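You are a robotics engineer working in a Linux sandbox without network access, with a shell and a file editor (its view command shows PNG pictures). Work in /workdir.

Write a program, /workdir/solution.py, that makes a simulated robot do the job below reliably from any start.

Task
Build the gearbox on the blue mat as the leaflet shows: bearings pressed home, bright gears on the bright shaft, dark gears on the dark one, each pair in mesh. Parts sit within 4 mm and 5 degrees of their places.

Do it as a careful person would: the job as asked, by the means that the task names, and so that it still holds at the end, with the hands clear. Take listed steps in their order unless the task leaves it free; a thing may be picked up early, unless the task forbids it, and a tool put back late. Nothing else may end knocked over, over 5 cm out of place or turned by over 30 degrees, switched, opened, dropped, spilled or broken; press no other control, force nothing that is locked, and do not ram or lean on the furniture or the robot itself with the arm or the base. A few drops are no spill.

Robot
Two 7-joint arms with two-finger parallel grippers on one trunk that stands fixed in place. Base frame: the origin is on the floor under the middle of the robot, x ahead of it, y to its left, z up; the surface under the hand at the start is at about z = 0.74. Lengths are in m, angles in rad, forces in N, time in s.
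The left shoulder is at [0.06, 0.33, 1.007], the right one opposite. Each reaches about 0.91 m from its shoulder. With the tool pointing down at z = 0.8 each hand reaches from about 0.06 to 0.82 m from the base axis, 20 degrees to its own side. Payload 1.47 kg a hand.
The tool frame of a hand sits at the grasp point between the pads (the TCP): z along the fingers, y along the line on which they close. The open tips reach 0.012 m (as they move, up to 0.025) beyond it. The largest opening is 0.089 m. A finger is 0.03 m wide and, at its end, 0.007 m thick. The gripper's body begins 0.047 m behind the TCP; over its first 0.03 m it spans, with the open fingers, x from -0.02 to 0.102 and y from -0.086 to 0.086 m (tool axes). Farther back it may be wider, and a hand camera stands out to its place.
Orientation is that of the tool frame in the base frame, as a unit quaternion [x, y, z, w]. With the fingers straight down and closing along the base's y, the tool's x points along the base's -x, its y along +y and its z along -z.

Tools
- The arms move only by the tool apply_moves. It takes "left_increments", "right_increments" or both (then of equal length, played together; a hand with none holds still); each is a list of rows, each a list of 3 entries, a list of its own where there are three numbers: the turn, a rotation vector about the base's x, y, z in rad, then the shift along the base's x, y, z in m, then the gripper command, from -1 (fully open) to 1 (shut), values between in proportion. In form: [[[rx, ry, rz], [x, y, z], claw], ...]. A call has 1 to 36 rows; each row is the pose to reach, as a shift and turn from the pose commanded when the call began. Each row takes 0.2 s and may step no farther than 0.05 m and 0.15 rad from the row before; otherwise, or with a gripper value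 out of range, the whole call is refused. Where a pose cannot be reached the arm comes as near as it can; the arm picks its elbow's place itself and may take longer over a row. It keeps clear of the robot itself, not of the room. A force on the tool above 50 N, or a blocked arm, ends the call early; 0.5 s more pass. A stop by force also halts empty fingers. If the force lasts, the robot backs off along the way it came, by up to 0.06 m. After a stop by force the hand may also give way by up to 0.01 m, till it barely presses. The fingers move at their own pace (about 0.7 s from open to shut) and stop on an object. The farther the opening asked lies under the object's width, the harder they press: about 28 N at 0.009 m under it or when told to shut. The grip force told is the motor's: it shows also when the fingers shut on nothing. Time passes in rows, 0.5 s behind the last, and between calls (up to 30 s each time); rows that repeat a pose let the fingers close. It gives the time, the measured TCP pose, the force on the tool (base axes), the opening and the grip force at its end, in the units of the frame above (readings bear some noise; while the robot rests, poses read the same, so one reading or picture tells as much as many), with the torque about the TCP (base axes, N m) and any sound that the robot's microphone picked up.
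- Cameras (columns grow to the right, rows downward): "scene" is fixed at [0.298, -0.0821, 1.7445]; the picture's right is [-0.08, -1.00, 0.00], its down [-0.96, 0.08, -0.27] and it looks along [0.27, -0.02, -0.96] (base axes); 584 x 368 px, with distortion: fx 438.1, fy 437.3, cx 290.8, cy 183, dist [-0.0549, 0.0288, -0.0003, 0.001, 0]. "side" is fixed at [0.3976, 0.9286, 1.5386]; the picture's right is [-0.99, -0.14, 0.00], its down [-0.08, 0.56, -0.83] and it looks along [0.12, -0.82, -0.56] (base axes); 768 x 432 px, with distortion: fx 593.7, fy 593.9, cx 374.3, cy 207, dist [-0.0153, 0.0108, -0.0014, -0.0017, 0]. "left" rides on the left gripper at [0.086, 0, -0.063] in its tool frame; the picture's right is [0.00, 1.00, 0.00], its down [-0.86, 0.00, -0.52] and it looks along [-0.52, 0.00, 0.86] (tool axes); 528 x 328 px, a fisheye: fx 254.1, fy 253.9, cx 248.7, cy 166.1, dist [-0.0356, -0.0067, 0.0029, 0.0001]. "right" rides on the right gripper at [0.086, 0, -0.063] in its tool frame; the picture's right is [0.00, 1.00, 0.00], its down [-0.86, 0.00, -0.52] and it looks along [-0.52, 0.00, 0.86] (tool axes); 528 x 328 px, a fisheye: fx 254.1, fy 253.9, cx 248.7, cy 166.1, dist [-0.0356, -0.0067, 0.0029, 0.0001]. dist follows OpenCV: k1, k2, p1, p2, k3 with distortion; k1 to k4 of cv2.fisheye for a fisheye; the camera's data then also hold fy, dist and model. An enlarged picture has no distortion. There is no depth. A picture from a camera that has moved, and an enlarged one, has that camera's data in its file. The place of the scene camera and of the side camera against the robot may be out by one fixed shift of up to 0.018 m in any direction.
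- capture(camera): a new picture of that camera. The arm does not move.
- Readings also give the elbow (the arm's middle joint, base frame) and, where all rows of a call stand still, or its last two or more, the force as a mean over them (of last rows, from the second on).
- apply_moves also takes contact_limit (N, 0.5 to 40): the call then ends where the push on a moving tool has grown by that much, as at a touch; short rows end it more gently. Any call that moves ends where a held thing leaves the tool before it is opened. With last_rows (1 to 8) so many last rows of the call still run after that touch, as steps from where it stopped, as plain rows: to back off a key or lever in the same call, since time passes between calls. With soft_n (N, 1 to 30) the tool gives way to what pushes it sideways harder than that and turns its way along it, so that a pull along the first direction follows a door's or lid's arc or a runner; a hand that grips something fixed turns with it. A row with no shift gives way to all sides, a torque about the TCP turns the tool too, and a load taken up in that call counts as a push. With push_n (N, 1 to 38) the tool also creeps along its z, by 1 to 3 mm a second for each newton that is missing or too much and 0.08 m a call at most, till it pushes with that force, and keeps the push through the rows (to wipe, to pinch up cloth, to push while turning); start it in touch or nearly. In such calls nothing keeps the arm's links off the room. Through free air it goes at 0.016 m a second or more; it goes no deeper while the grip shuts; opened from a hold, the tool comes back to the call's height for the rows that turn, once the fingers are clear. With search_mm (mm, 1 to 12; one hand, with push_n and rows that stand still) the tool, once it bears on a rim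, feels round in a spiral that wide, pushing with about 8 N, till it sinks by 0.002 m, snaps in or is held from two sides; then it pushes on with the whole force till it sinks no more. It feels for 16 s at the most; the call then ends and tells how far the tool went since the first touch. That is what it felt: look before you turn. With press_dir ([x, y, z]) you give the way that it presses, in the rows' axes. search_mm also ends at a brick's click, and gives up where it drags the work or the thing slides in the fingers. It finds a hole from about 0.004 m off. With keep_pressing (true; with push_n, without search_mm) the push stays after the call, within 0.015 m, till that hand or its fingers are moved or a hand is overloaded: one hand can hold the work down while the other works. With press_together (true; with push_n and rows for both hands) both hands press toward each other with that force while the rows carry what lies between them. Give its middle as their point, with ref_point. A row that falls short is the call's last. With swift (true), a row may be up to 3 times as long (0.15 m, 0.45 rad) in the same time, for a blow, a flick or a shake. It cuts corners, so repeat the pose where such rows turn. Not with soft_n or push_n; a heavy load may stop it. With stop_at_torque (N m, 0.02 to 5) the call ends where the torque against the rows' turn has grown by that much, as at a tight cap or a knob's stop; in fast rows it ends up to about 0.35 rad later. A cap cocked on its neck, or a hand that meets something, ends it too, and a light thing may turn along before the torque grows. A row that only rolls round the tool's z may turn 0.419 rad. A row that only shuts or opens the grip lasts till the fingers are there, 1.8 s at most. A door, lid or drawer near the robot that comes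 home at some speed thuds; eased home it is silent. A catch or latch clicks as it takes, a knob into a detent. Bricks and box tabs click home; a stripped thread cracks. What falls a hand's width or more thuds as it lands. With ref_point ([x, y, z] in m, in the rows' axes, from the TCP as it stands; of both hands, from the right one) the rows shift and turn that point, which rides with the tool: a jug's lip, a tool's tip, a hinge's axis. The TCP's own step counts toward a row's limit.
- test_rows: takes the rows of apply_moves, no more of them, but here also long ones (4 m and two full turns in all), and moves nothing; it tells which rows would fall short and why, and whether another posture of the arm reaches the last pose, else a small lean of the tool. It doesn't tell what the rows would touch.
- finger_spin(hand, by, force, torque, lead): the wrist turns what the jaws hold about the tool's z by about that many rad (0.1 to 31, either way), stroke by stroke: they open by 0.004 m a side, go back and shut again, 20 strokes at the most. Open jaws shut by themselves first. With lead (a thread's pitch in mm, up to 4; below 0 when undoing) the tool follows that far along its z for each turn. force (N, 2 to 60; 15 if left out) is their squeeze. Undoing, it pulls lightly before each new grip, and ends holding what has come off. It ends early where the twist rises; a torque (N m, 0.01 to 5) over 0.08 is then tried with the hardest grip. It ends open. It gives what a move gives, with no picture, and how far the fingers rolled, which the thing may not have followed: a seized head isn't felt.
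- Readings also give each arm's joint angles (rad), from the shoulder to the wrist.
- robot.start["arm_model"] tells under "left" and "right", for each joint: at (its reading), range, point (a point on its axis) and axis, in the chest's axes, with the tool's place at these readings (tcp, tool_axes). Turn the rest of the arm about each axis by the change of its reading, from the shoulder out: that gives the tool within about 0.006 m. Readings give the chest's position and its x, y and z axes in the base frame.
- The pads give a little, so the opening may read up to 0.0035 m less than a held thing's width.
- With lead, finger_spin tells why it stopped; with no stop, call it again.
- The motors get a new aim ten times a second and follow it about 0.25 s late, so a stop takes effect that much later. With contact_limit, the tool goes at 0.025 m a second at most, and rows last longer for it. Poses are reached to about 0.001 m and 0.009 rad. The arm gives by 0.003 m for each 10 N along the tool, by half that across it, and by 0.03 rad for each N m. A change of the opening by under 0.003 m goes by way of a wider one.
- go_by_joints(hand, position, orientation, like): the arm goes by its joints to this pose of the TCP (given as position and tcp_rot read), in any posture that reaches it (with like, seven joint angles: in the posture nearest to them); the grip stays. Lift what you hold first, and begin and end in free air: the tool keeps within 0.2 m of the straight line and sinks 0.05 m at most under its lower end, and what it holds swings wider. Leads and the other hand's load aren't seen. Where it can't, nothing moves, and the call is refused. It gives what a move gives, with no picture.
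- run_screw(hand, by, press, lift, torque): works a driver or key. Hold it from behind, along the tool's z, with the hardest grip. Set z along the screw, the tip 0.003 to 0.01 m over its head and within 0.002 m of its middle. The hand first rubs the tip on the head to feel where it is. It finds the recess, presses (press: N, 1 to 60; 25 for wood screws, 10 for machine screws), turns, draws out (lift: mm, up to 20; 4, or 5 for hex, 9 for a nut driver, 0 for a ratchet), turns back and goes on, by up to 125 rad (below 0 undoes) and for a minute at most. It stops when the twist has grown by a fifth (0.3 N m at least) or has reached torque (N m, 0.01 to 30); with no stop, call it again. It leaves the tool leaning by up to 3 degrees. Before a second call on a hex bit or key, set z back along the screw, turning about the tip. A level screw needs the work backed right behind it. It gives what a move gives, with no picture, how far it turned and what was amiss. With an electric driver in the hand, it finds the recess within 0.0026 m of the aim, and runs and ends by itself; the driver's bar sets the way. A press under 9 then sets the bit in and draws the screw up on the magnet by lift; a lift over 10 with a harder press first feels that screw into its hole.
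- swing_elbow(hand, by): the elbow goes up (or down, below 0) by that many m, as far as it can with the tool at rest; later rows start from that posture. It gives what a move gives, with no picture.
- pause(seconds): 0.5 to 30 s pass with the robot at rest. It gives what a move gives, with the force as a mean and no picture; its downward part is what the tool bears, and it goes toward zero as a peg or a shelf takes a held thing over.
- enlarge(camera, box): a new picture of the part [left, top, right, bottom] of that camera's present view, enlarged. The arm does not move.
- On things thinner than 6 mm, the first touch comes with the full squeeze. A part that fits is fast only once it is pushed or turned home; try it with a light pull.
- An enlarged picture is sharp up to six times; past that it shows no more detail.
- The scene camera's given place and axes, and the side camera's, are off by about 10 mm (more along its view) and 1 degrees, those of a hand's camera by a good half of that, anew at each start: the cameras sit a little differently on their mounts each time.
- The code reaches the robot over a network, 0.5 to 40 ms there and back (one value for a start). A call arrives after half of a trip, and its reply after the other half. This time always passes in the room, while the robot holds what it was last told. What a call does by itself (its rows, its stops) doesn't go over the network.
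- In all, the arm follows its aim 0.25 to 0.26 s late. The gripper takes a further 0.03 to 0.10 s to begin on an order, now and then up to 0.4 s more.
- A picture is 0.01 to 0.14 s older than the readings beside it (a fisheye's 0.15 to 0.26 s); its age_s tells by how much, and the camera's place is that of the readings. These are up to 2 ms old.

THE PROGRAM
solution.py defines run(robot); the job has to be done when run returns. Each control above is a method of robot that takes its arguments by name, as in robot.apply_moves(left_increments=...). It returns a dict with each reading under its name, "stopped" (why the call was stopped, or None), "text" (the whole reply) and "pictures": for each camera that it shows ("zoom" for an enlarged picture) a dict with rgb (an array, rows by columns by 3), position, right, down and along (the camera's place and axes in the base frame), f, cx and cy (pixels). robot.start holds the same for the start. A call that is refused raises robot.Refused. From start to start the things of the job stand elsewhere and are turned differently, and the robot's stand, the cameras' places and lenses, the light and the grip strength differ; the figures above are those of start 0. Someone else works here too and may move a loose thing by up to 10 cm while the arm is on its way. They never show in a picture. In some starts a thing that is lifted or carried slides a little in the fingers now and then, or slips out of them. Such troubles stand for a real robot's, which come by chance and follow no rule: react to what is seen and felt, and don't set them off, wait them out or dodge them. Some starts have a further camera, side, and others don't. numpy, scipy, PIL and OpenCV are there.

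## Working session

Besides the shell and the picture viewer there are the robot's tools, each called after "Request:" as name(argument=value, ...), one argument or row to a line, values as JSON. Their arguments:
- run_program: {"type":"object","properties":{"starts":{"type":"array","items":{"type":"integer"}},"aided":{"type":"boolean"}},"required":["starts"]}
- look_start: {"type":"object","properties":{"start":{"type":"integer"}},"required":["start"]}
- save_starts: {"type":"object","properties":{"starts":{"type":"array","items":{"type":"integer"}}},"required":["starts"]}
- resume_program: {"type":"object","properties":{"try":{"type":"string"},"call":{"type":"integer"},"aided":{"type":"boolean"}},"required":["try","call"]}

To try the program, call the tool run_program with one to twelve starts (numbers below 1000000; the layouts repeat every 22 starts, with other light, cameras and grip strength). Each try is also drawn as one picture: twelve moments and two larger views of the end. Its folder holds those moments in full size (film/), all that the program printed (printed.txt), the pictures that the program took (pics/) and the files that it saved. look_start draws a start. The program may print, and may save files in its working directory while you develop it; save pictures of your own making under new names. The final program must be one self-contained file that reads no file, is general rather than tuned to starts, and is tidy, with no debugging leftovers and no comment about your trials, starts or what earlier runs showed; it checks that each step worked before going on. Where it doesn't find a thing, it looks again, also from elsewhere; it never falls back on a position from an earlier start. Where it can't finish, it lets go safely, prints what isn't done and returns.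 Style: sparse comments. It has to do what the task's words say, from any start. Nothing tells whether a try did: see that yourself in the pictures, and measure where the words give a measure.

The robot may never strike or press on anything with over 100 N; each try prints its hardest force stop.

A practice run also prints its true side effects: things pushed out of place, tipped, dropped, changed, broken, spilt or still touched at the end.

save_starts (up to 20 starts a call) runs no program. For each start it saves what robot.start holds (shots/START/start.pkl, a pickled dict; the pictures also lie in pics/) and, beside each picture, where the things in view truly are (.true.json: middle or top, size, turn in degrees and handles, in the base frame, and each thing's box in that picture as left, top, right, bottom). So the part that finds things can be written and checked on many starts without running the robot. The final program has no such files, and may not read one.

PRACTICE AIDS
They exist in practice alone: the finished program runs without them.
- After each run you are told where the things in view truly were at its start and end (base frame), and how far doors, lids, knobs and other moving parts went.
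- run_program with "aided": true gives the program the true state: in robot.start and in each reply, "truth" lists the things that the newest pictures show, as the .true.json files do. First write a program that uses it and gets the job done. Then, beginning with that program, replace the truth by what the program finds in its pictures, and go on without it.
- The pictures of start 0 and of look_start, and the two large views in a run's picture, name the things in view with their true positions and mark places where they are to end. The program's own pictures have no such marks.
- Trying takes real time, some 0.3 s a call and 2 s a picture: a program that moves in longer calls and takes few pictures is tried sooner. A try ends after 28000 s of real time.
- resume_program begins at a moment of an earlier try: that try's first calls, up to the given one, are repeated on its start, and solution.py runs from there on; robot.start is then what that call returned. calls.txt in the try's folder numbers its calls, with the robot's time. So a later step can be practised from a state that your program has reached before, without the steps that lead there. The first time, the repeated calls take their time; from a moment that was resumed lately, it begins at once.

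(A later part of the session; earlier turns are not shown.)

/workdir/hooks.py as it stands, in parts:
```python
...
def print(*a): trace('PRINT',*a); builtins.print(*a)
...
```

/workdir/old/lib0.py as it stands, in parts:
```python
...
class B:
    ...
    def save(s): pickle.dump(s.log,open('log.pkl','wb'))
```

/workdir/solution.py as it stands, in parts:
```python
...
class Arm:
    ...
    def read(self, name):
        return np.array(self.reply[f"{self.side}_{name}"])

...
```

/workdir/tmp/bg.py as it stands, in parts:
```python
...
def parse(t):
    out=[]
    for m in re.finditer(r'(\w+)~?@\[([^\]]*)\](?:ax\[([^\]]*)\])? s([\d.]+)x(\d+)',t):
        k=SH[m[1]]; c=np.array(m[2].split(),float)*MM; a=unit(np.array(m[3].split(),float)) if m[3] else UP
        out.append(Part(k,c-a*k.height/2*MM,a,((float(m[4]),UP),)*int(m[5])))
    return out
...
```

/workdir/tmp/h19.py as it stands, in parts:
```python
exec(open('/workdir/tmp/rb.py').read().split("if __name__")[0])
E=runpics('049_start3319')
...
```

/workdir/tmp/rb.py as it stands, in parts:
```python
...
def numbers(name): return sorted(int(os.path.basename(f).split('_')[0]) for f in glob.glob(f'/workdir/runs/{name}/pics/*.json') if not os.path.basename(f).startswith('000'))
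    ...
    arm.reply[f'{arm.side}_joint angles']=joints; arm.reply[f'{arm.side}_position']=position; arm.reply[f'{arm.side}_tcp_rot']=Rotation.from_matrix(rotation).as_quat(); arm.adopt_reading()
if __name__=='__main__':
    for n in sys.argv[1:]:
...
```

Request:
run_program(
  starts=[4400,4402,4404,4405,4406,4409,4410,4411,4412,4415],
)

```text
start 4400: the program ran to its end; ended at 916 s after 551 calls; force stops 0; side effects: none; picture: runs/051_start4400/film.png
truly, at the start (base frame, m): long bright shaft middle [0.724, -0.315, 0.796], turned -92.0 degrees; dark shaft middle [0.722, -0.361, 0.791], turned -92.0 degrees; short yellow-plated spindle middle [0.824, -0.385, 0.771], turned -159.0 degrees; shift drum middle [0.421, -0.263, 0.782], turned 140.0 degrees; bronze thrust collar middle [0.656, -0.006, 0.744], turned 32.0 degrees; hollow dowel middle [0.752, -0.324, 0.75], turned 87.0 degrees; bronze thrust collar middle [0.435, -0.187, 0.744], turned -73.0 degrees; hollow dowel middle [0.505, -0.277, 0.75], turned 101.0 degrees; bright red-ringed gear middle [0.511, -0.155, 0.746], turned 157.0 degrees; dark red-ringed gear middle [0.576, 0.212, 0.746], turned 47.0 degrees; bright yellow-ringed gear middle [0.444, 0.063, 0.746], turned 79.0 degrees; dark yellow-ringed gear middle [0.765, 0.156, 0.746], turned 63.0 degrees; bright green-ringed gear middle [0.552, 0.11, 0.746], turned 88.0 degrees; dark green-ringed gear middle [0.722, 0.039, 0.746], turned -107.0 degrees; bright blue-ringed gear middle [0.483, 0.196, 0.746], turned 162.0 degrees; dark blue-ringed gear middle [0.571, 0.016, 0.746], turned -3.0 degrees
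truly, at the end (base frame, m): long bright shaft middle [0.604, -0.13, 0.813], turned -94.0 degrees; dark shaft middle [0.604, -0.169, 0.808], turned -95.0 degrees; short yellow-plated spindle middle [0.631, -0.209, 0.793], turned -129.0 degrees; shift drum middle [0.654, -0.145, 0.804], turned 141.0 degrees; bronze thrust collar middle [0.604, -0.13, 0.837], turned 32.0 degrees; hollow dowel middle [0.659, -0.23, 0.795], turned 79.0 degrees; bronze thrust collar middle [0.604, -0.17, 0.837], turned -73.0 degrees; hollow dowel middle [0.563, -0.106, 0.795], turned 101.0 degrees; bright red-ringed gear middle [0.604, -0.13, 0.791], turned 112.0 degrees; dark red-ringed gear middle [0.604, -0.17, 0.791], turned 69.0 degrees; bright yellow-ringed gear middle [0.604, -0.13, 0.803], turned 83.0 degrees; dark yellow-ringed gear middle [0.604, -0.169, 0.803], turned 93.0 degrees; bright green-ringed gear middle [0.604, -0.13, 0.815], turned 82.0 degrees; dark green-ringed gear middle [0.604, -0.169, 0.815], turned 134.0 degrees; bright blue-ringed gear middle [0.604, -0.13, 0.827], turned 161.0 degrees; dark blue-ringed gear middle [0.604, -0.17, 0.827], turned -4.0 degrees
The gearbox is built.

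start 4402: the program ran to its end; ended at 922 s after 555 calls; force stops 0; side effects: none; picture: runs/051_start4402/film.png
truly, at the start (base frame, m): long bright shaft middle [0.695, -0.263, 0.796], turned -87.0 degrees; dark shaft middle [0.698, -0.309, 0.791], turned -87.0 degrees; short yellow-plated spindle middle [0.592, -0.308, 0.771], turned 147.0 degrees; shift drum middle [0.432, -0.276, 0.782], turned 69.0 degrees; bronze thrust collar middle [0.717, -0.142, 0.744], turned 18.0 degrees; hollow dowel middle [0.567, 0.002, 0.75], turned -21.0 degrees; bronze thrust collar middle [0.574, -0.258, 0.744], turned 139.0 degrees; hollow dowel middle [0.726, -0.051, 0.75], turned -99.0 degrees; bright red-ringed gear middle [0.389, 0.042, 0.746], turned 31.0 degrees; dark red-ringed gear middle [0.473, -0.034, 0.746], turned 34.0 degrees; bright yellow-ringed gear middle [0.578, 0.063, 0.746], turned -74.0 degrees; dark yellow-ringed gear middle [0.64, 0.171, 0.746], turned -119.0 degrees; bright green-ringed gear middle [0.727, 0.154, 0.746], turned 5.0 degrees; dark green-ringed gear middle [0.66, 0.011, 0.746], turned -175.0 degrees; bright blue-ringed gear middle [0.401, -0.149, 0.746], turned 149.0 degrees; dark blue-ringed gear middle [0.349, 0.132, 0.746], turned 65.0 degrees
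truly, at the end (base frame, m): long bright shaft middle [0.604, -0.13, 0.813], turned -87.0 degrees; dark shaft middle [0.604, -0.169, 0.808], turned -87.0 degrees; short yellow-plated spindle middle [0.631, -0.208, 0.793], turned 149.0 degrees; shift drum middle [0.654, -0.145, 0.804], turned 69.0 degrees; bronze thrust collar middle [0.604, -0.17, 0.837], turned 18.0 degrees; hollow dowel middle [0.563, -0.106, 0.795], turned -21.0 degrees; bronze thrust collar middle [0.604, -0.13, 0.837], turned 139.0 degrees; hollow dowel middle [0.659, -0.23, 0.795], turned -107.0 degrees; bright red-ringed gear middle [0.604, -0.129, 0.791], turned 34.0 degrees; dark red-ringed gear middle [0.604, -0.169, 0.791], turned 42.0 degrees; bright yellow-ringed gear middle [0.604, -0.13, 0.803], turned -77.0 degrees; dark yellow-ringed gear middle [0.604, -0.17, 0.803], turned -98.0 degrees; bright green-ringed gear middle [0.604, -0.129, 0.815], turned -128.0 degrees; dark green-ringed gear middle [0.604, -0.17, 0.815], turned -174.0 degrees; bright blue-ringed gear middle [0.604, -0.13, 0.827], turned 147.0 degrees; dark blue-ringed gear middle [0.604, -0.169, 0.827], turned 12.0 degrees
The bearing: the fingers did not close on it.
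The gearbox is built.

start 4404: the program ran to its end; ended at 969 s after 608 calls; force stops 0; side effects: none; picture: runs/051_start4404/film.png
truly, at the start (base frame, m): long bright shaft middle [0.682, -0.339, 0.796], turned -94.0 degrees; dark shaft middle [0.679, -0.385, 0.791], turned -94.0 degrees; short yellow-plated spindle middle [0.57, -0.364, 0.771], turned 143.0 degrees; shift drum middle [0.725, -0.255, 0.782], turned -119.0 degrees; bronze thrust collar middle [0.858, -0.473, 0.744], turned 64.0 degrees; hollow dowel middle [0.507, -0.278, 0.75], turned 157.0 degrees; bronze thrust collar middle [0.389, -0.168, 0.744], turned -162.0 degrees; hollow dowel middle [0.665, -0.253, 0.75], turned -156.0 degrees; bright red-ringed gear middle [0.49, -0.04, 0.746], turned 179.0 degrees; dark red-ringed gear middle [0.632, 0.014, 0.746], turned -103.0 degrees; bright yellow-ringed gear middle [0.587, 0.092, 0.746], turned -24.0 degrees; dark yellow-ringed gear middle [0.865, 0.17, 0.746], turned -163.0 degrees; bright green-ringed gear middle [0.403, 0.102, 0.746], turned -28.0 degrees; dark green-ringed gear middle [0.779, 0.167, 0.746], turned 155.0 degrees; bright blue-ringed gear middle [0.722, -0.134, 0.746], turned -53.0 degrees; dark blue-ringed gear middle [0.381, 0.241, 0.746], turned 126.0 degrees
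truly, at the end (base frame, m): long bright shaft middle [0.604, -0.13, 0.813], turned -96.0 degrees; dark shaft middle [0.604, -0.169, 0.808], turned -94.0 degrees; short yellow-plated spindle middle [0.632, -0.208, 0.793], turned 150.0 degrees; shift drum middle [0.654, -0.145, 0.804], turned -118.0 degrees; bronze thrust collar middle [0.604, -0.169, 0.837], turned -3.0 degrees; hollow dowel middle [0.563, -0.106, 0.795], turned 156.0 degrees; bronze thrust collar middle [0.604, -0.13, 0.837], turned -162.0 degrees; hollow dowel middle [0.659, -0.23, 0.795], turned -141.0 degrees; bright red-ringed gear middle [0.604, -0.13, 0.791], turned 170.0 degrees; dark red-ringed gear middle [0.604, -0.169, 0.791], turned -93.0 degrees; bright yellow-ringed gear middle [0.604, -0.13, 0.803], turned -12.0 degrees; dark yellow-ringed gear middle [0.604, -0.169, 0.803], turned -153.0 degrees; bright green-ringed gear middle [0.604, -0.13, 0.815], turned -66.0 degrees; dark green-ringed gear middle [0.605, -0.169, 0.815], turned -176.0 degrees; bright blue-ringed gear middle [0.604, -0.13, 0.827], turned -50.0 degrees; dark blue-ringed gear middle [0.604, -0.169, 0.827], turned 126.0 degrees
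The bright green gear: the fingers did not close on it.
The gearbox is built.

start 4405: the program ran to its end; ended at 923 s after 546 calls; force stops 0; side effects: none; picture: runs/051_start4405/film.png
truly, at the start (base frame, m): long bright shaft middle [0.719, -0.236, 0.796], turned -88.0 degrees; dark shaft middle [0.72, -0.282, 0.791], turned -88.0 degrees; short yellow-plated spindle middle [0.584, -0.26, 0.771], turned -107.0 degrees; shift drum middle [0.525, -0.306, 0.782], turned -61.0 degrees; bronze thrust collar middle [0.47, 0.009, 0.744], turned -104.0 degrees; hollow dowel middle [0.521, -0.423, 0.75], turned 41.0 degrees; bronze thrust collar middle [0.837, -0.392, 0.744], turned 113.0 degrees; hollow dowel middle [0.775, -0.421, 0.75], turned -103.0 degrees; bright red-ringed gear middle [0.823, 0.182, 0.746], turned -53.0 degrees; dark red-ringed gear middle [0.618, 0.177, 0.746], turned -119.0 degrees; bright yellow-ringed gear middle [0.456, -0.085, 0.746], turned 40.0 degrees; dark yellow-ringed gear middle [0.376, 0.173, 0.746], turned -106.0 degrees; bright green-ringed gear middle [0.586, 0.256, 0.746], turned -7.0 degrees; dark green-ringed gear middle [0.724, 0.122, 0.746], turned -160.0 degrees; bright blue-ringed gear middle [0.5, -0.19, 0.746], turned 5.0 degrees; dark blue-ringed gear middle [0.547, 0.063, 0.746], turned -174.0 degrees
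truly, at the end (base frame, m): long bright shaft middle [0.604, -0.08, 0.813], turned -87.0 degrees; dark shaft middle [0.604, -0.119, 0.808], turned -88.0 degrees; short yellow-plated spindle middle [0.631, -0.158, 0.793], turned -105.0 degrees; shift drum middle [0.654, -0.095, 0.804], turned -92.0 degrees; bronze thrust collar middle [0.604, -0.08, 0.837], turned -104.0 degrees; hollow dowel middle [0.563, -0.056, 0.795], turned 50.0 degrees; bronze thrust collar middle [0.604, -0.12, 0.837], turned 45.0 degrees; hollow dowel middle [0.659, -0.18, 0.795], turned 130.0 degrees; bright red-ringed gear middle [0.604, -0.08, 0.791], turned -45.0 degrees; dark red-ringed gear middle [0.604, -0.119, 0.791], turned -96.0 degrees; bright yellow-ringed gear middle [0.604, -0.08, 0.803], turned -2.0 degrees; dark yellow-ringed gear middle [0.604, -0.12, 0.803], turned -144.0 degrees; bright green-ringed gear middle [0.604, -0.08, 0.815], turned 52.0 degrees; dark green-ringed gear middle [0.604, -0.119, 0.815], turned 56.0 degrees; bright blue-ringed gear middle [0.604, -0.08, 0.827], turned 4.0 degrees; dark blue-ringed gear middle [0.604, -0.119, 0.827], turned 134.0 degrees
The gearbox is built.

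start 4406: the program ran to its end; ended at 1425 s after 716 calls; force stops 0; side effects: none; picture: runs/051_start4406/film.png
truly, at the start (base frame, m): long bright shaft middle [0.715, -0.313, 0.796], turned -90.0 degrees; dark shaft middle [0.715, -0.359, 0.791], turned -90.0 degrees; short yellow-plated spindle middle [0.46, -0.416, 0.771], turned -132.0 degrees; shift drum middle [0.602, -0.338, 0.782], turned -121.0 degrees; bronze thrust collar middle [0.426, -0.186, 0.744], turned 175.0 degrees; hollow dowel middle [0.844, -0.377, 0.75], turned 41.0 degrees; bronze thrust collar middle [0.459, -0.233, 0.744], turned 125.0 degrees; hollow dowel middle [0.422, -0.391, 0.75], turned 153.0 degrees; bright red-ringed gear middle [0.618, 0.218, 0.746], turned -100.0 degrees; dark red-ringed gear middle [0.535, 0.154, 0.746], turned -91.0 degrees; bright yellow-ringed gear middle [0.416, 0.053, 0.746], turned -137.0 degrees; dark yellow-ringed gear middle [0.69, 0.099, 0.746], turned 136.0 degrees; bright green-ringed gear middle [0.784, 0.138, 0.746], turned -97.0 degrees; dark green-ringed gear middle [0.736, 0.019, 0.746], turned -76.0 degrees; bright blue-ringed gear middle [0.431, -0.047, 0.746], turned -40.0 degrees; dark blue-ringed gear middle [0.525, 0.035, 0.746], turned -6.0 degrees
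truly, at the end (base frame, m): long bright shaft middle [0.604, -0.13, 0.813], turned -90.0 degrees; dark shaft middle [0.604, -0.169, 0.808], turned -90.0 degrees; short yellow-plated spindle middle [0.631, -0.208, 0.793], turned -125.0 degrees; shift drum middle [0.654, -0.145, 0.804], turned -158.0 degrees; bronze thrust collar middle [0.604, -0.169, 0.837], turned 175.0 degrees; hollow dowel middle [0.659, -0.23, 0.795], turned 68.0 degrees; bronze thrust collar middle [0.604, -0.13, 0.837], turned 126.0 degrees; hollow dowel middle [0.563, -0.106, 0.795], turned 142.0 degrees; bright red-ringed gear middle [0.604, -0.13, 0.791], turned 137.0 degrees; dark red-ringed gear middle [0.604, -0.17, 0.791], turned -114.0 degrees; bright yellow-ringed gear middle [0.604, -0.13, 0.803], turned -158.0 degrees; dark yellow-ringed gear middle [0.604, -0.169, 0.803], turned -126.0 degrees; bright green-ringed gear middle [0.604, -0.129, 0.815], turned -122.0 degrees; dark green-ringed gear middle [0.604, -0.169, 0.815], turned -39.0 degrees; bright blue-ringed gear middle [0.604, -0.13, 0.827], turned -46.0 degrees; dark blue-ringed gear middle [0.604, -0.169, 0.827], turned 17.0 degrees
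The dowel: the right arm was stopped on its way: stopped (right hand): the held thing left the tool; the commanded pose is now the measured one.
The gearbox is built.

start 4409: the program ran to its end; ended at 1144 s after 606 calls; force stops 0; side effects: none; picture: runs/051_start4409/film.png
truly, at the start (base frame, m): long bright shaft middle [0.721, -0.241, 0.796], turned -86.0 degrees; dark shaft middle [0.724, -0.287, 0.791], turned -86.0 degrees; short yellow-plated spindle middle [0.43, -0.389, 0.771], turned -164.0 degrees; shift drum middle [0.478, -0.097, 0.756], turned -127.0 degrees; bronze thrust collar middle [0.801, -0.379, 0.744], turned -7.0 degrees; hollow dowel middle [0.73, -0.018, 0.75], turned 25.0 degrees; bronze thrust collar middle [0.476, -0.264, 0.744], turned -169.0 degrees; hollow dowel middle [0.471, -0.347, 0.75], turned 3.0 degrees; bright red-ringed gear middle [0.493, -0.193, 0.746], turned 64.0 degrees; dark red-ringed gear middle [0.451, 0.231, 0.746], turned 9.0 degrees; bright yellow-ringed gear middle [0.828, 0.177, 0.746], turned -6.0 degrees; dark yellow-ringed gear middle [0.588, 0.176, 0.746], turned -101.0 degrees; bright green-ringed gear middle [0.644, 0.261, 0.746], turned -96.0 degrees; dark green-ringed gear middle [0.574, -0.255, 0.746], turned 29.0 degrees; bright blue-ringed gear middle [0.413, -0.082, 0.746], turned 169.0 degrees; dark blue-ringed gear middle [0.454, 0.001, 0.746], turned 104.0 degrees
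truly, at the end (base frame, m): long bright shaft middle [0.604, -0.08, 0.813], turned -85.0 degrees; dark shaft middle [0.604, -0.119, 0.808], turned -89.0 degrees; short yellow-plated spindle middle [0.631, -0.159, 0.793], turned -164.0 degrees; shift drum middle [0.654, -0.095, 0.804], turned -176.0 degrees; bronze thrust collar middle [0.604, -0.119, 0.837], turned -21.0 degrees; hollow dowel middle [0.563, -0.056, 0.795], turned 25.0 degrees; bronze thrust collar middle [0.604, -0.08, 0.837], turned -167.0 degrees; hollow dowel middle [0.659, -0.18, 0.795], turned 3.0 degrees; bright red-ringed gear middle [0.604, -0.08, 0.791], turned 67.0 degrees; dark red-ringed gear middle [0.604, -0.119, 0.791], turned 8.0 degrees; bright yellow-ringed gear middle [0.604, -0.08, 0.803], turned 3.0 degrees; dark yellow-ringed gear middle [0.604, -0.12, 0.803], turned -56.0 degrees; bright green-ringed gear middle [0.604, -0.08, 0.815], turned 129.0 degrees; dark green-ringed gear middle [0.604, -0.119, 0.815], turned 65.0 degrees; bright blue-ringed gear middle [0.604, -0.08, 0.827], turned -160.0 degrees; dark blue-ringed gear middle [0.604, -0.12, 0.827], turned 173.0 degrees
The bearing: it is not where it was seen.
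The gearbox is built.

start 4410: the program ran to its end; ended at 1020 s after 611 calls; force stops 0; side effects: none; picture: runs/051_start4410/film.png
truly, at the start (base frame, m): long bright shaft middle [0.725, -0.273, 0.796], turned -93.0 degrees; dark shaft middle [0.723, -0.319, 0.791], turned -93.0 degrees; short yellow-plated spindle middle [0.501, -0.258, 0.771], turned 131.0 degrees; shift drum middle [0.718, -0.192, 0.782], turned -165.0 degrees; bronze thrust collar middle [0.597, -0.393, 0.744], turned -55.0 degrees; hollow dowel middle [0.559, -0.47, 0.75], turned 95.0 degrees; bronze thrust collar middle [0.9, -0.394, 0.744], turned 178.0 degrees; hollow dowel middle [0.527, -0.375, 0.75], turned 177.0 degrees; bright red-ringed gear middle [0.552, -0.256, 0.746], turned -126.0 degrees; dark red-ringed gear middle [0.568, 0.181, 0.746], turned -29.0 degrees; bright yellow-ringed gear middle [0.717, -0.135, 0.746], turned 26.0 degrees; dark yellow-ringed gear middle [0.461, -0.06, 0.746], turned 33.0 degrees; bright green-ringed gear middle [0.683, 0.015, 0.746], turned -82.0 degrees; dark green-ringed gear middle [0.852, 0.134, 0.746], turned -169.0 degrees; bright blue-ringed gear middle [0.477, 0.024, 0.746], turned -111.0 degrees; dark blue-ringed gear middle [0.561, 0.083, 0.746], turned -11.0 degrees
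truly, at the end (base frame, m): long bright shaft middle [0.604, -0.13, 0.813], turned -94.0 degrees; dark shaft middle [0.604, -0.169, 0.808], turned -93.0 degrees; short yellow-plated spindle middle [0.631, -0.209, 0.793], turned 124.0 degrees; shift drum middle [0.654, -0.145, 0.804], turned -165.0 degrees; bronze thrust collar middle [0.604, -0.13, 0.837], turned -63.0 degrees; hollow dowel middle [0.659, -0.23, 0.795], turned 5.0 degrees; bronze thrust collar middle [0.604, -0.169, 0.837], turned 64.0 degrees; hollow dowel middle [0.563, -0.106, 0.795], turned 177.0 degrees; bright red-ringed gear middle [0.604, -0.13, 0.791], turned -99.0 degrees; dark red-ringed gear middle [0.604, -0.169, 0.791], turned 77.0 degrees; bright yellow-ringed gear middle [0.604, -0.129, 0.803], turned 27.0 degrees; dark yellow-ringed gear middle [0.604, -0.169, 0.803], turned 63.0 degrees; bright green-ringed gear middle [0.604, -0.13, 0.815], turned -117.0 degrees; dark green-ringed gear middle [0.604, -0.169, 0.815], turned -132.0 degrees; bright blue-ringed gear middle [0.604, -0.129, 0.827], turned -58.0 degrees; dark blue-ringed gear middle [0.604, -0.17, 0.827], turned -40.0 degrees
The bright blue gear: the right arm was stopped on its way: stopped (right hand): the held thing left the tool; the commanded pose is now the measured one.
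The bright blue gear: it slipped in the fingers.
The gearbox is built.

start 4411: the program ran to its end; ended at 1024 s after 593 calls; force stops 0; side effects: none; picture: runs/051_start4411/film.png
truly, at the start (base frame, m): long bright shaft middle [0.733, -0.225, 0.796], turned -88.0 degrees; dark shaft middle [0.735, -0.271, 0.791], turned -88.0 degrees; short yellow-plated spindle middle [0.739, -0.129, 0.771], turned -149.0 degrees; shift drum middle [0.548, -0.316, 0.782], turned -146.0 degrees; bronze thrust collar middle [0.512, -0.204, 0.744], turned -87.0 degrees; hollow dowel middle [0.546, -0.413, 0.75], turned 95.0 degrees; bronze thrust collar middle [0.607, -0.359, 0.744], turned 13.0 degrees; hollow dowel middle [0.507, -0.157, 0.75], turned -167.0 degrees; bright red-ringed gear middle [0.519, -0.078, 0.746], turned 156.0 degrees; dark red-ringed gear middle [0.406, 0.065, 0.746], turned -20.0 degrees; bright yellow-ringed gear middle [0.777, 0.266, 0.746], turned 22.0 degrees; dark yellow-ringed gear middle [0.499, 0.061, 0.746], turned -129.0 degrees; bright green-ringed gear middle [0.683, 0.108, 0.746], turned 35.0 degrees; dark green-ringed gear middle [0.452, 0.279, 0.746], turned 150.0 degrees; bright blue-ringed gear middle [0.43, -0.034, 0.746], turned -127.0 degrees; dark blue-ringed gear middle [0.608, 0.078, 0.746], turned -1.0 degrees
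truly, at the end (base frame, m): long bright shaft middle [0.604, -0.08, 0.813], turned -88.0 degrees; dark shaft middle [0.604, -0.12, 0.808], turned -88.0 degrees; short yellow-plated spindle middle [0.631, -0.158, 0.793], turned -150.0 degrees; shift drum middle [0.654, -0.095, 0.804], turned -176.0 degrees; bronze thrust collar middle [0.604, -0.08, 0.837], turned -88.0 degrees; hollow dowel middle [0.659, -0.18, 0.795], turned 13.0 degrees; bronze thrust collar middle [0.604, -0.12, 0.837], turned 22.0 degrees; hollow dowel middle [0.563, -0.056, 0.795], turned -169.0 degrees; bright red-ringed gear middle [0.604, -0.08, 0.791], turned 140.0 degrees; dark red-ringed gear middle [0.604, -0.12, 0.791], turned -59.0 degrees; bright yellow-ringed gear middle [0.604, -0.08, 0.803], turned 13.0 degrees; dark yellow-ringed gear middle [0.604, -0.12, 0.803], turned -100.0 degrees; bright green-ringed gear middle [0.604, -0.08, 0.815], turned 76.0 degrees; dark green-ringed gear middle [0.604, -0.12, 0.815], turned -159.0 degrees; bright blue-ringed gear middle [0.604, -0.08, 0.827], turned -129.0 degrees; dark blue-ringed gear middle [0.604, -0.12, 0.827], turned -11.0 degrees
The bright red gear: it is not where it was seen.
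The gearbox is built.

start 4412: the program ran to its end; ended at 1101 s after 659 calls; force stops 0; side effects: none; picture: runs/051_start4412/film.png
truly, at the start (base frame, m): long bright shaft middle [0.723, -0.307, 0.796], turned -88.0 degrees; dark shaft middle [0.725, -0.353, 0.791], turned -88.0 degrees; short yellow-plated spindle middle [0.708, -0.12, 0.771], turned -157.0 degrees; shift drum middle [0.613, -0.276, 0.782], turned 178.0 degrees; bronze thrust collar middle [0.363, -0.328, 0.744], turned 136.0 degrees; hollow dowel middle [0.458, -0.149, 0.75], turned -11.0 degrees; bronze thrust collar middle [0.577, -0.397, 0.744], turned 95.0 degrees; hollow dowel middle [0.828, -0.424, 0.75], turned -121.0 degrees; bright red-ringed gear middle [0.439, 0.049, 0.746], turned -158.0 degrees; dark red-ringed gear middle [0.692, 0.226, 0.746], turned -1.0 degrees; bright yellow-ringed gear middle [0.53, 0.227, 0.746], turned 41.0 degrees; dark yellow-ringed gear middle [0.495, 0.114, 0.746], turned 15.0 degrees; bright green-ringed gear middle [0.598, 0.06, 0.746], turned 98.0 degrees; dark green-ringed gear middle [0.702, 0.012, 0.746], turned 65.0 degrees; bright blue-ringed gear middle [0.477, -0.232, 0.746], turned 52.0 degrees; dark blue-ringed gear middle [0.453, 0.186, 0.746], turned -8.0 degrees
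truly, at the end (base frame, m): long bright shaft middle [0.604, -0.13, 0.813], turned -88.0 degrees; dark shaft middle [0.604, -0.169, 0.808], turned -87.0 degrees; short yellow-plated spindle middle [0.631, -0.208, 0.793], turned -156.0 degrees; shift drum middle [0.654, -0.145, 0.804], turned 105.0 degrees; bronze thrust collar middle [0.604, -0.169, 0.837], turned 149.0 degrees; hollow dowel middle [0.563, -0.106, 0.795], turned -11.0 degrees; bronze thrust collar middle [0.604, -0.13, 0.837], turned 87.0 degrees; hollow dowel middle [0.659, -0.23, 0.795], turned 26.0 degrees; bright red-ringed gear middle [0.604, -0.13, 0.791], turned -153.0 degrees; dark red-ringed gear middle [0.604, -0.169, 0.791], turned 29.0 degrees; bright yellow-ringed gear middle [0.604, -0.129, 0.803], turned 76.0 degrees; dark yellow-ringed gear middle [0.604, -0.169, 0.803], turned -22.0 degrees; bright green-ringed gear middle [0.604, -0.129, 0.815], turned 101.0 degrees; dark green-ringed gear middle [0.604, -0.17, 0.815], turned 133.0 degrees; bright blue-ringed gear middle [0.604, -0.13, 0.827], turned 58.0 degrees; dark blue-ringed gear middle [0.604, -0.169, 0.827], turned -61.0 degrees
The bright shaft: it is not where it was seen.
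The bright green gear: it slipped in the fingers.
The shift drum: it would not go in.
The gearbox is built.

start 4415: the program ran to its end; ended at 922 s after 552 calls; force stops 0; side effects: none; picture: runs/051_start4415/film.png
truly, at the start (base frame, m): long bright shaft middle [0.788, -0.205, 0.796], turned -90.0 degrees; dark shaft middle [0.787, -0.251, 0.791], turned -90.0 degrees; short yellow-plated spindle middle [0.756, -0.427, 0.771], turned -117.0 degrees; shift drum middle [0.627, -0.314, 0.782], turned 60.0 degrees; bronze thrust collar middle [0.509, -0.119, 0.744], turned 63.0 degrees; hollow dowel middle [0.68, -0.269, 0.75], turned 85.0 degrees; bronze thrust collar middle [0.584, -0.195, 0.744], turned 69.0 degrees; bright red-ringed gear middle [0.574, -0.06, 0.746], turned 69.0 degrees; dark red-ringed gear middle [0.439, 0.207, 0.746], turned -73.0 degrees; bright yellow-ringed gear middle [0.463, 0.101, 0.746], turned 143.0 degrees; dark yellow-ringed gear middle [0.585, 0.201, 0.746], turned 29.0 degrees; bright green-ringed gear middle [0.736, 0.254, 0.746], turned 60.0 degrees; dark green-ringed gear middle [0.689, 0.054, 0.746], turned -175.0 degrees; bright blue-ringed gear middle [0.569, 0.109, 0.746], turned 81.0 degrees; dark blue-ringed gear middle [0.747, 0.17, 0.746], turned 29.0 degrees; white-ringed kick pinion middle [0.478, 0.017, 0.746], turned 143.0 degrees
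truly, at the end (base frame, m): long bright shaft middle [0.654, -0.08, 0.813], turned -75.0 degrees; dark shaft middle [0.654, -0.119, 0.808], turned -84.0 degrees; short yellow-plated spindle middle [0.681, -0.158, 0.793], turned -116.0 degrees; shift drum middle [0.704, -0.095, 0.804], turned 76.0 degrees; bronze thrust collar middle [0.654, -0.119, 0.837], turned 62.0 degrees; hollow dowel middle [0.709, -0.18, 0.795], turned 86.0 degrees; bronze thrust collar middle [0.654, -0.08, 0.837], turned 69.0 degrees; bright red-ringed gear middle [0.654, -0.08, 0.791], turned 46.0 degrees; dark red-ringed gear middle [0.654, -0.12, 0.791], turned -99.0 degrees; bright yellow-ringed gear middle [0.653, -0.08, 0.803], turned 124.0 degrees; dark yellow-ringed gear middle [0.654, -0.119, 0.803], turned 58.0 degrees; bright green-ringed gear middle [0.654, -0.08, 0.815], turned 67.0 degrees; dark green-ringed gear middle [0.654, -0.119, 0.815], turned -168.0 degrees; bright blue-ringed gear middle [0.654, -0.08, 0.827], turned 77.0 degrees; dark blue-ringed gear middle [0.655, -0.119, 0.827], turned 74.0 degrees; white-ringed kick pinion middle [0.681, -0.158, 0.791], turned 146.0 degrees
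The gearbox is built.
```

```bash
cd /workdir; cmp solution.py final_1541.py && echo same; for r in runs/051_*; do cmp -s $r/solution.py solution.py && echo -n "$r same; "; done; echo; cat > tmp/ends.py <<'E'
exec(open('/workdir/tmp/rb.py').read().split("if __name__")[0])
ims=[]
for d in sorted(glob.glob('/workdir/runs/051_*')):
    name=os.path.basename(d); n=numbers(name)[-1]
    im=np.array(Image.open(glob.glob(f'{d}/pics/{n:03d}_*.png')[0]).convert('RGB').resize((384,384),Image.LANCZOS))
    cv2.putText(im,name[-4:],(3,18),0,0.7,(255,255,0),2); ims.append(im)
while len(ims)%4: ims.append(ims[0]*0)
Image.fromarray(np.vstack([np.hstack(ims[i:i+4]) for i in range(0,len(ims),4)])).save('/workdir/tmp/ends.png')
E
python tmp/ends.py
```

```text
same
runs/051_start4400 same; runs/051_start4402 same; runs/051_start4404 same; runs/051_start4405 same; runs/051_start4406 same; runs/051_start4409 same; runs/051_start4410 same; runs/051_start4411 same; runs/051_start4412 same; runs/051_start4415 same; 
```

View /workdir/tmp/ends.png

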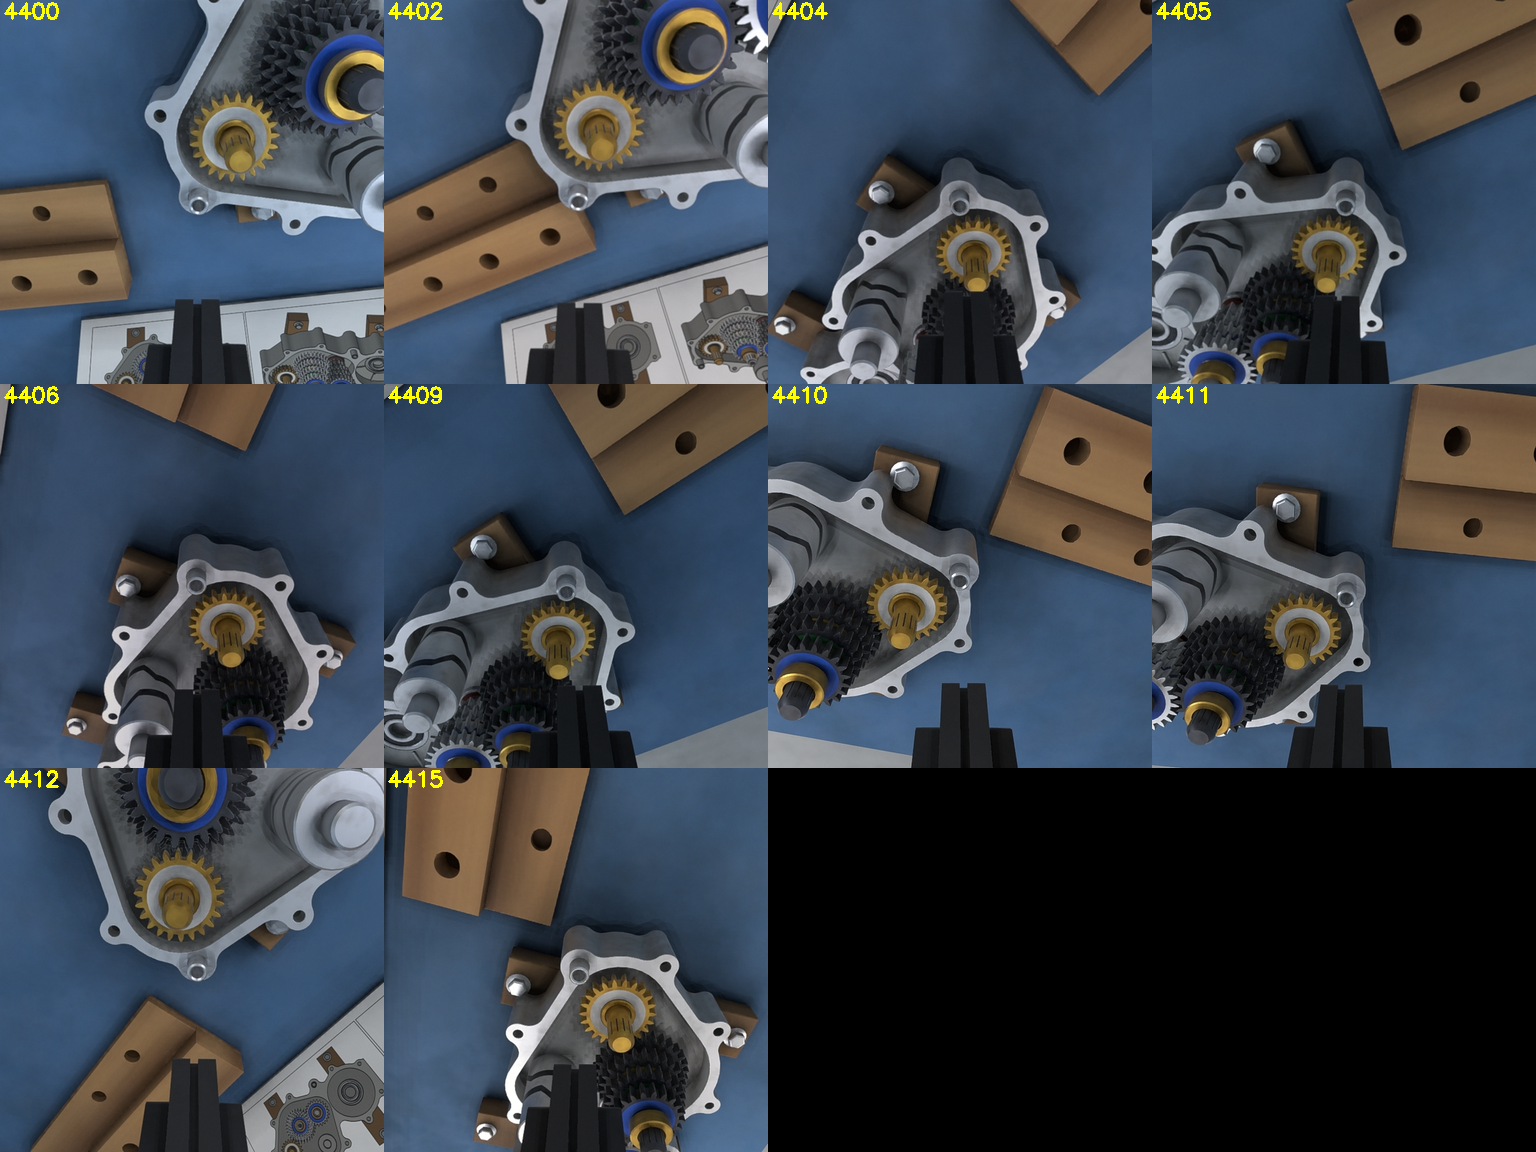

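View /workdir/runs/051_start4415/film.png

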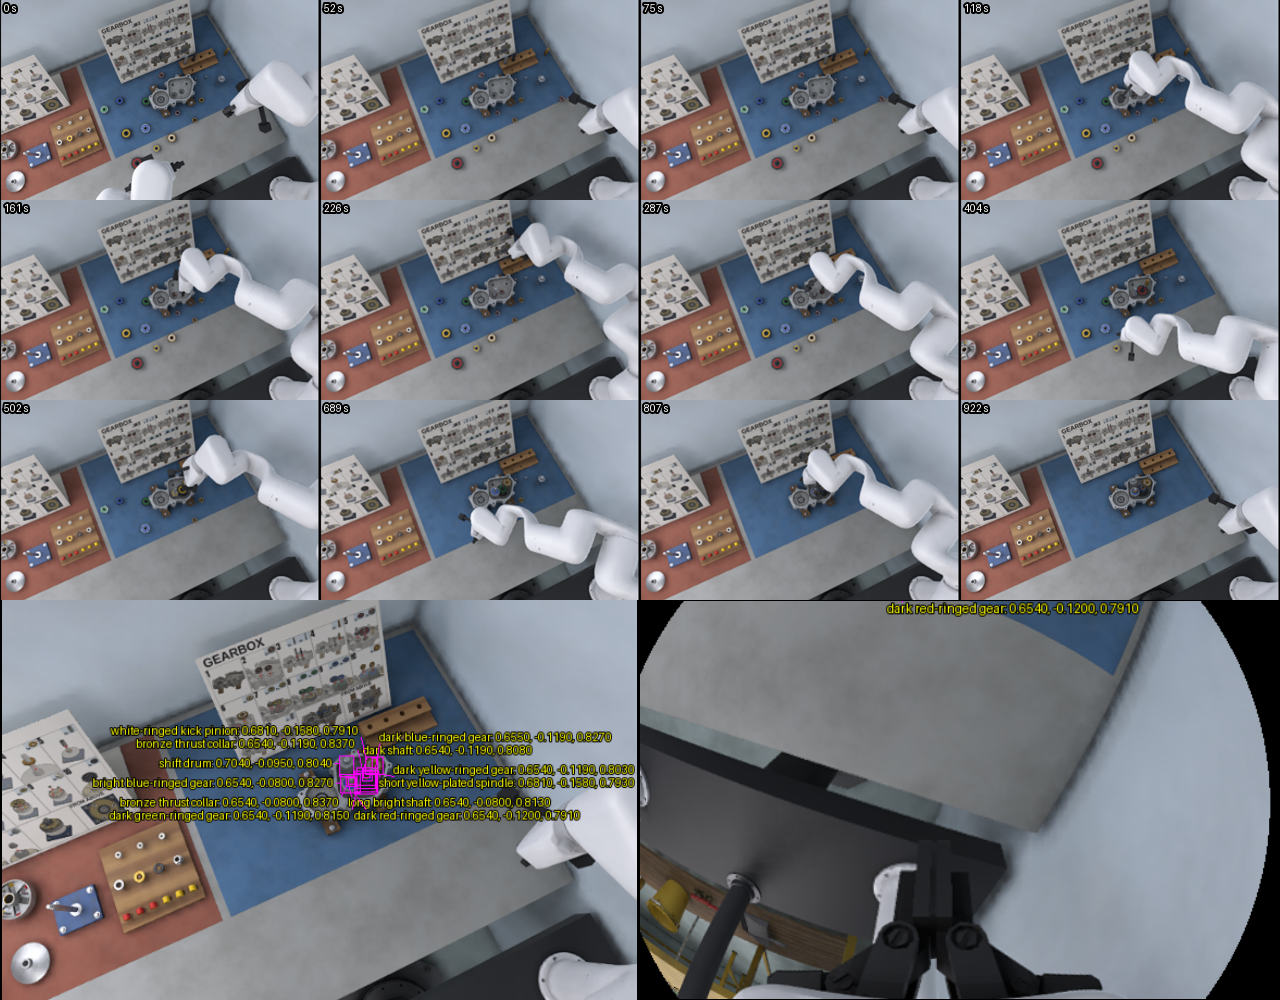

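```bash
cd /workdir && cmp solution.py final_1541.py && echo same && python -c "import ast;ast.parse(open('solution.py').read());print('parses')" && grep -nE "open\(|pickle|truth|imwrite|np\.(save|load)" solution.py | head; ls runs | tail -12; echo; cat runs/051_start4415/printed.txt | tail -40; ls runs/051_start4415/pics | tail -30; cat tmp/sheet.py
```

```text
same
parses
051_start4402
051_start4404
051_start4405
051_start4406
051_start4409
051_start4410
051_start4411
051_start4412
051_start4415
fake_start2211
fake_start3317
fake_start3319

The gearbox is built.
548_zoom.json
548_zoom.png
557_zoom.json
557_zoom.png
559_zoom.json
559_zoom.png
561_zoom.json
561_zoom.png
566_zoom.json
566_zoom.png
569_zoom.json
569_zoom.png
573_zoom.json
573_zoom.png
575_zoom.json
575_zoom.png
578_zoom.json
578_zoom.png
581_zoom.json
581_zoom.png
588_zoom.json
588_zoom.png
590_zoom.json
590_zoom.png
595_zoom.json
595_zoom.png
598_zoom.json
598_zoom.png
602_zoom.json
602_zoom.png
import sys,glob,os,cv2,numpy as np
from PIL import Image
r=sys.argv[1]; N=sorted(int(os.path.basename(f).split('_')[0]) for f in glob.glob(f'/workdir/runs/{r}/pics/*.png') if not os.path.basename(f).startswith('000'))
if '-' in sys.argv[2]: a,b=map(int,sys.argv[2].split('-')); N=[n for n in N if a<=n<=b]
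else: N=list(map(int,sys.argv[2].split(',')))
w=int(sys.argv[3]) if sys.argv[3:] else 320; c=1280//w; ims=[]
for n in N:
    im=np.array(Image.open(glob.glob(f'/workdir/runs/{r}/pics/{n:03d}_*.png')[0]).convert('RGB').resize((w,w))); cv2.putText(im,str(n),(3,16),0,0.6,(255,255,0),2); ims.append(im)
while len(ims)%c: ims.append(ims[0]*0)
Image.fromarray(np.vstack([np.hstack(ims[i:i+c]) for i in range(0,len(ims),c)])).save('/workdir/tmp/sheet.png')
```

```bash
cd /workdir && python tmp/sheet.py 051_start4415 525-602 256 && grep -n "truth" solution.py | wc -l
```

```text
0
```

View /workdir/tmp/sheet.png

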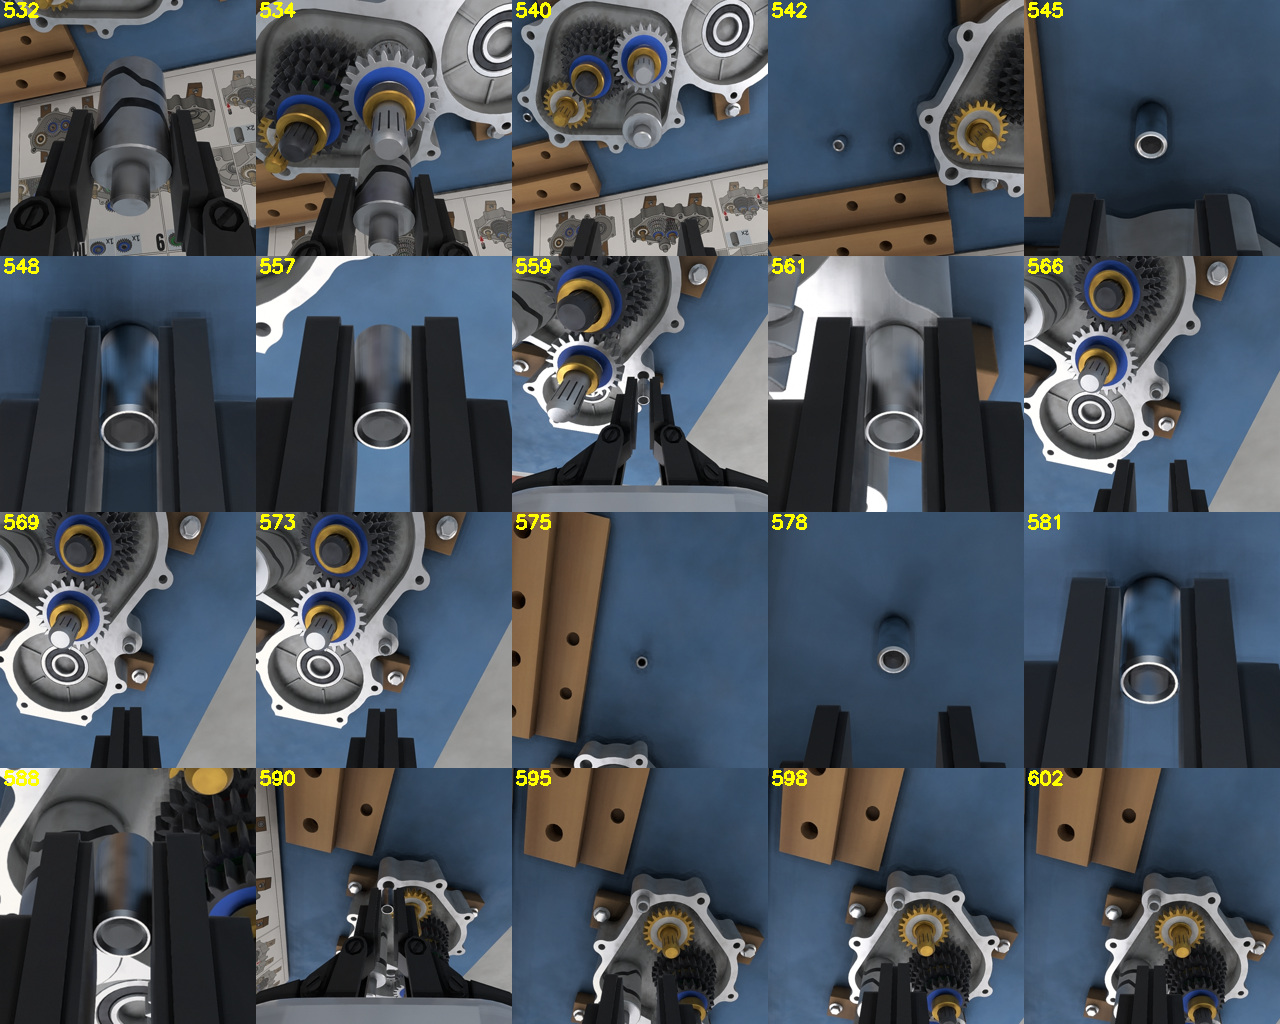

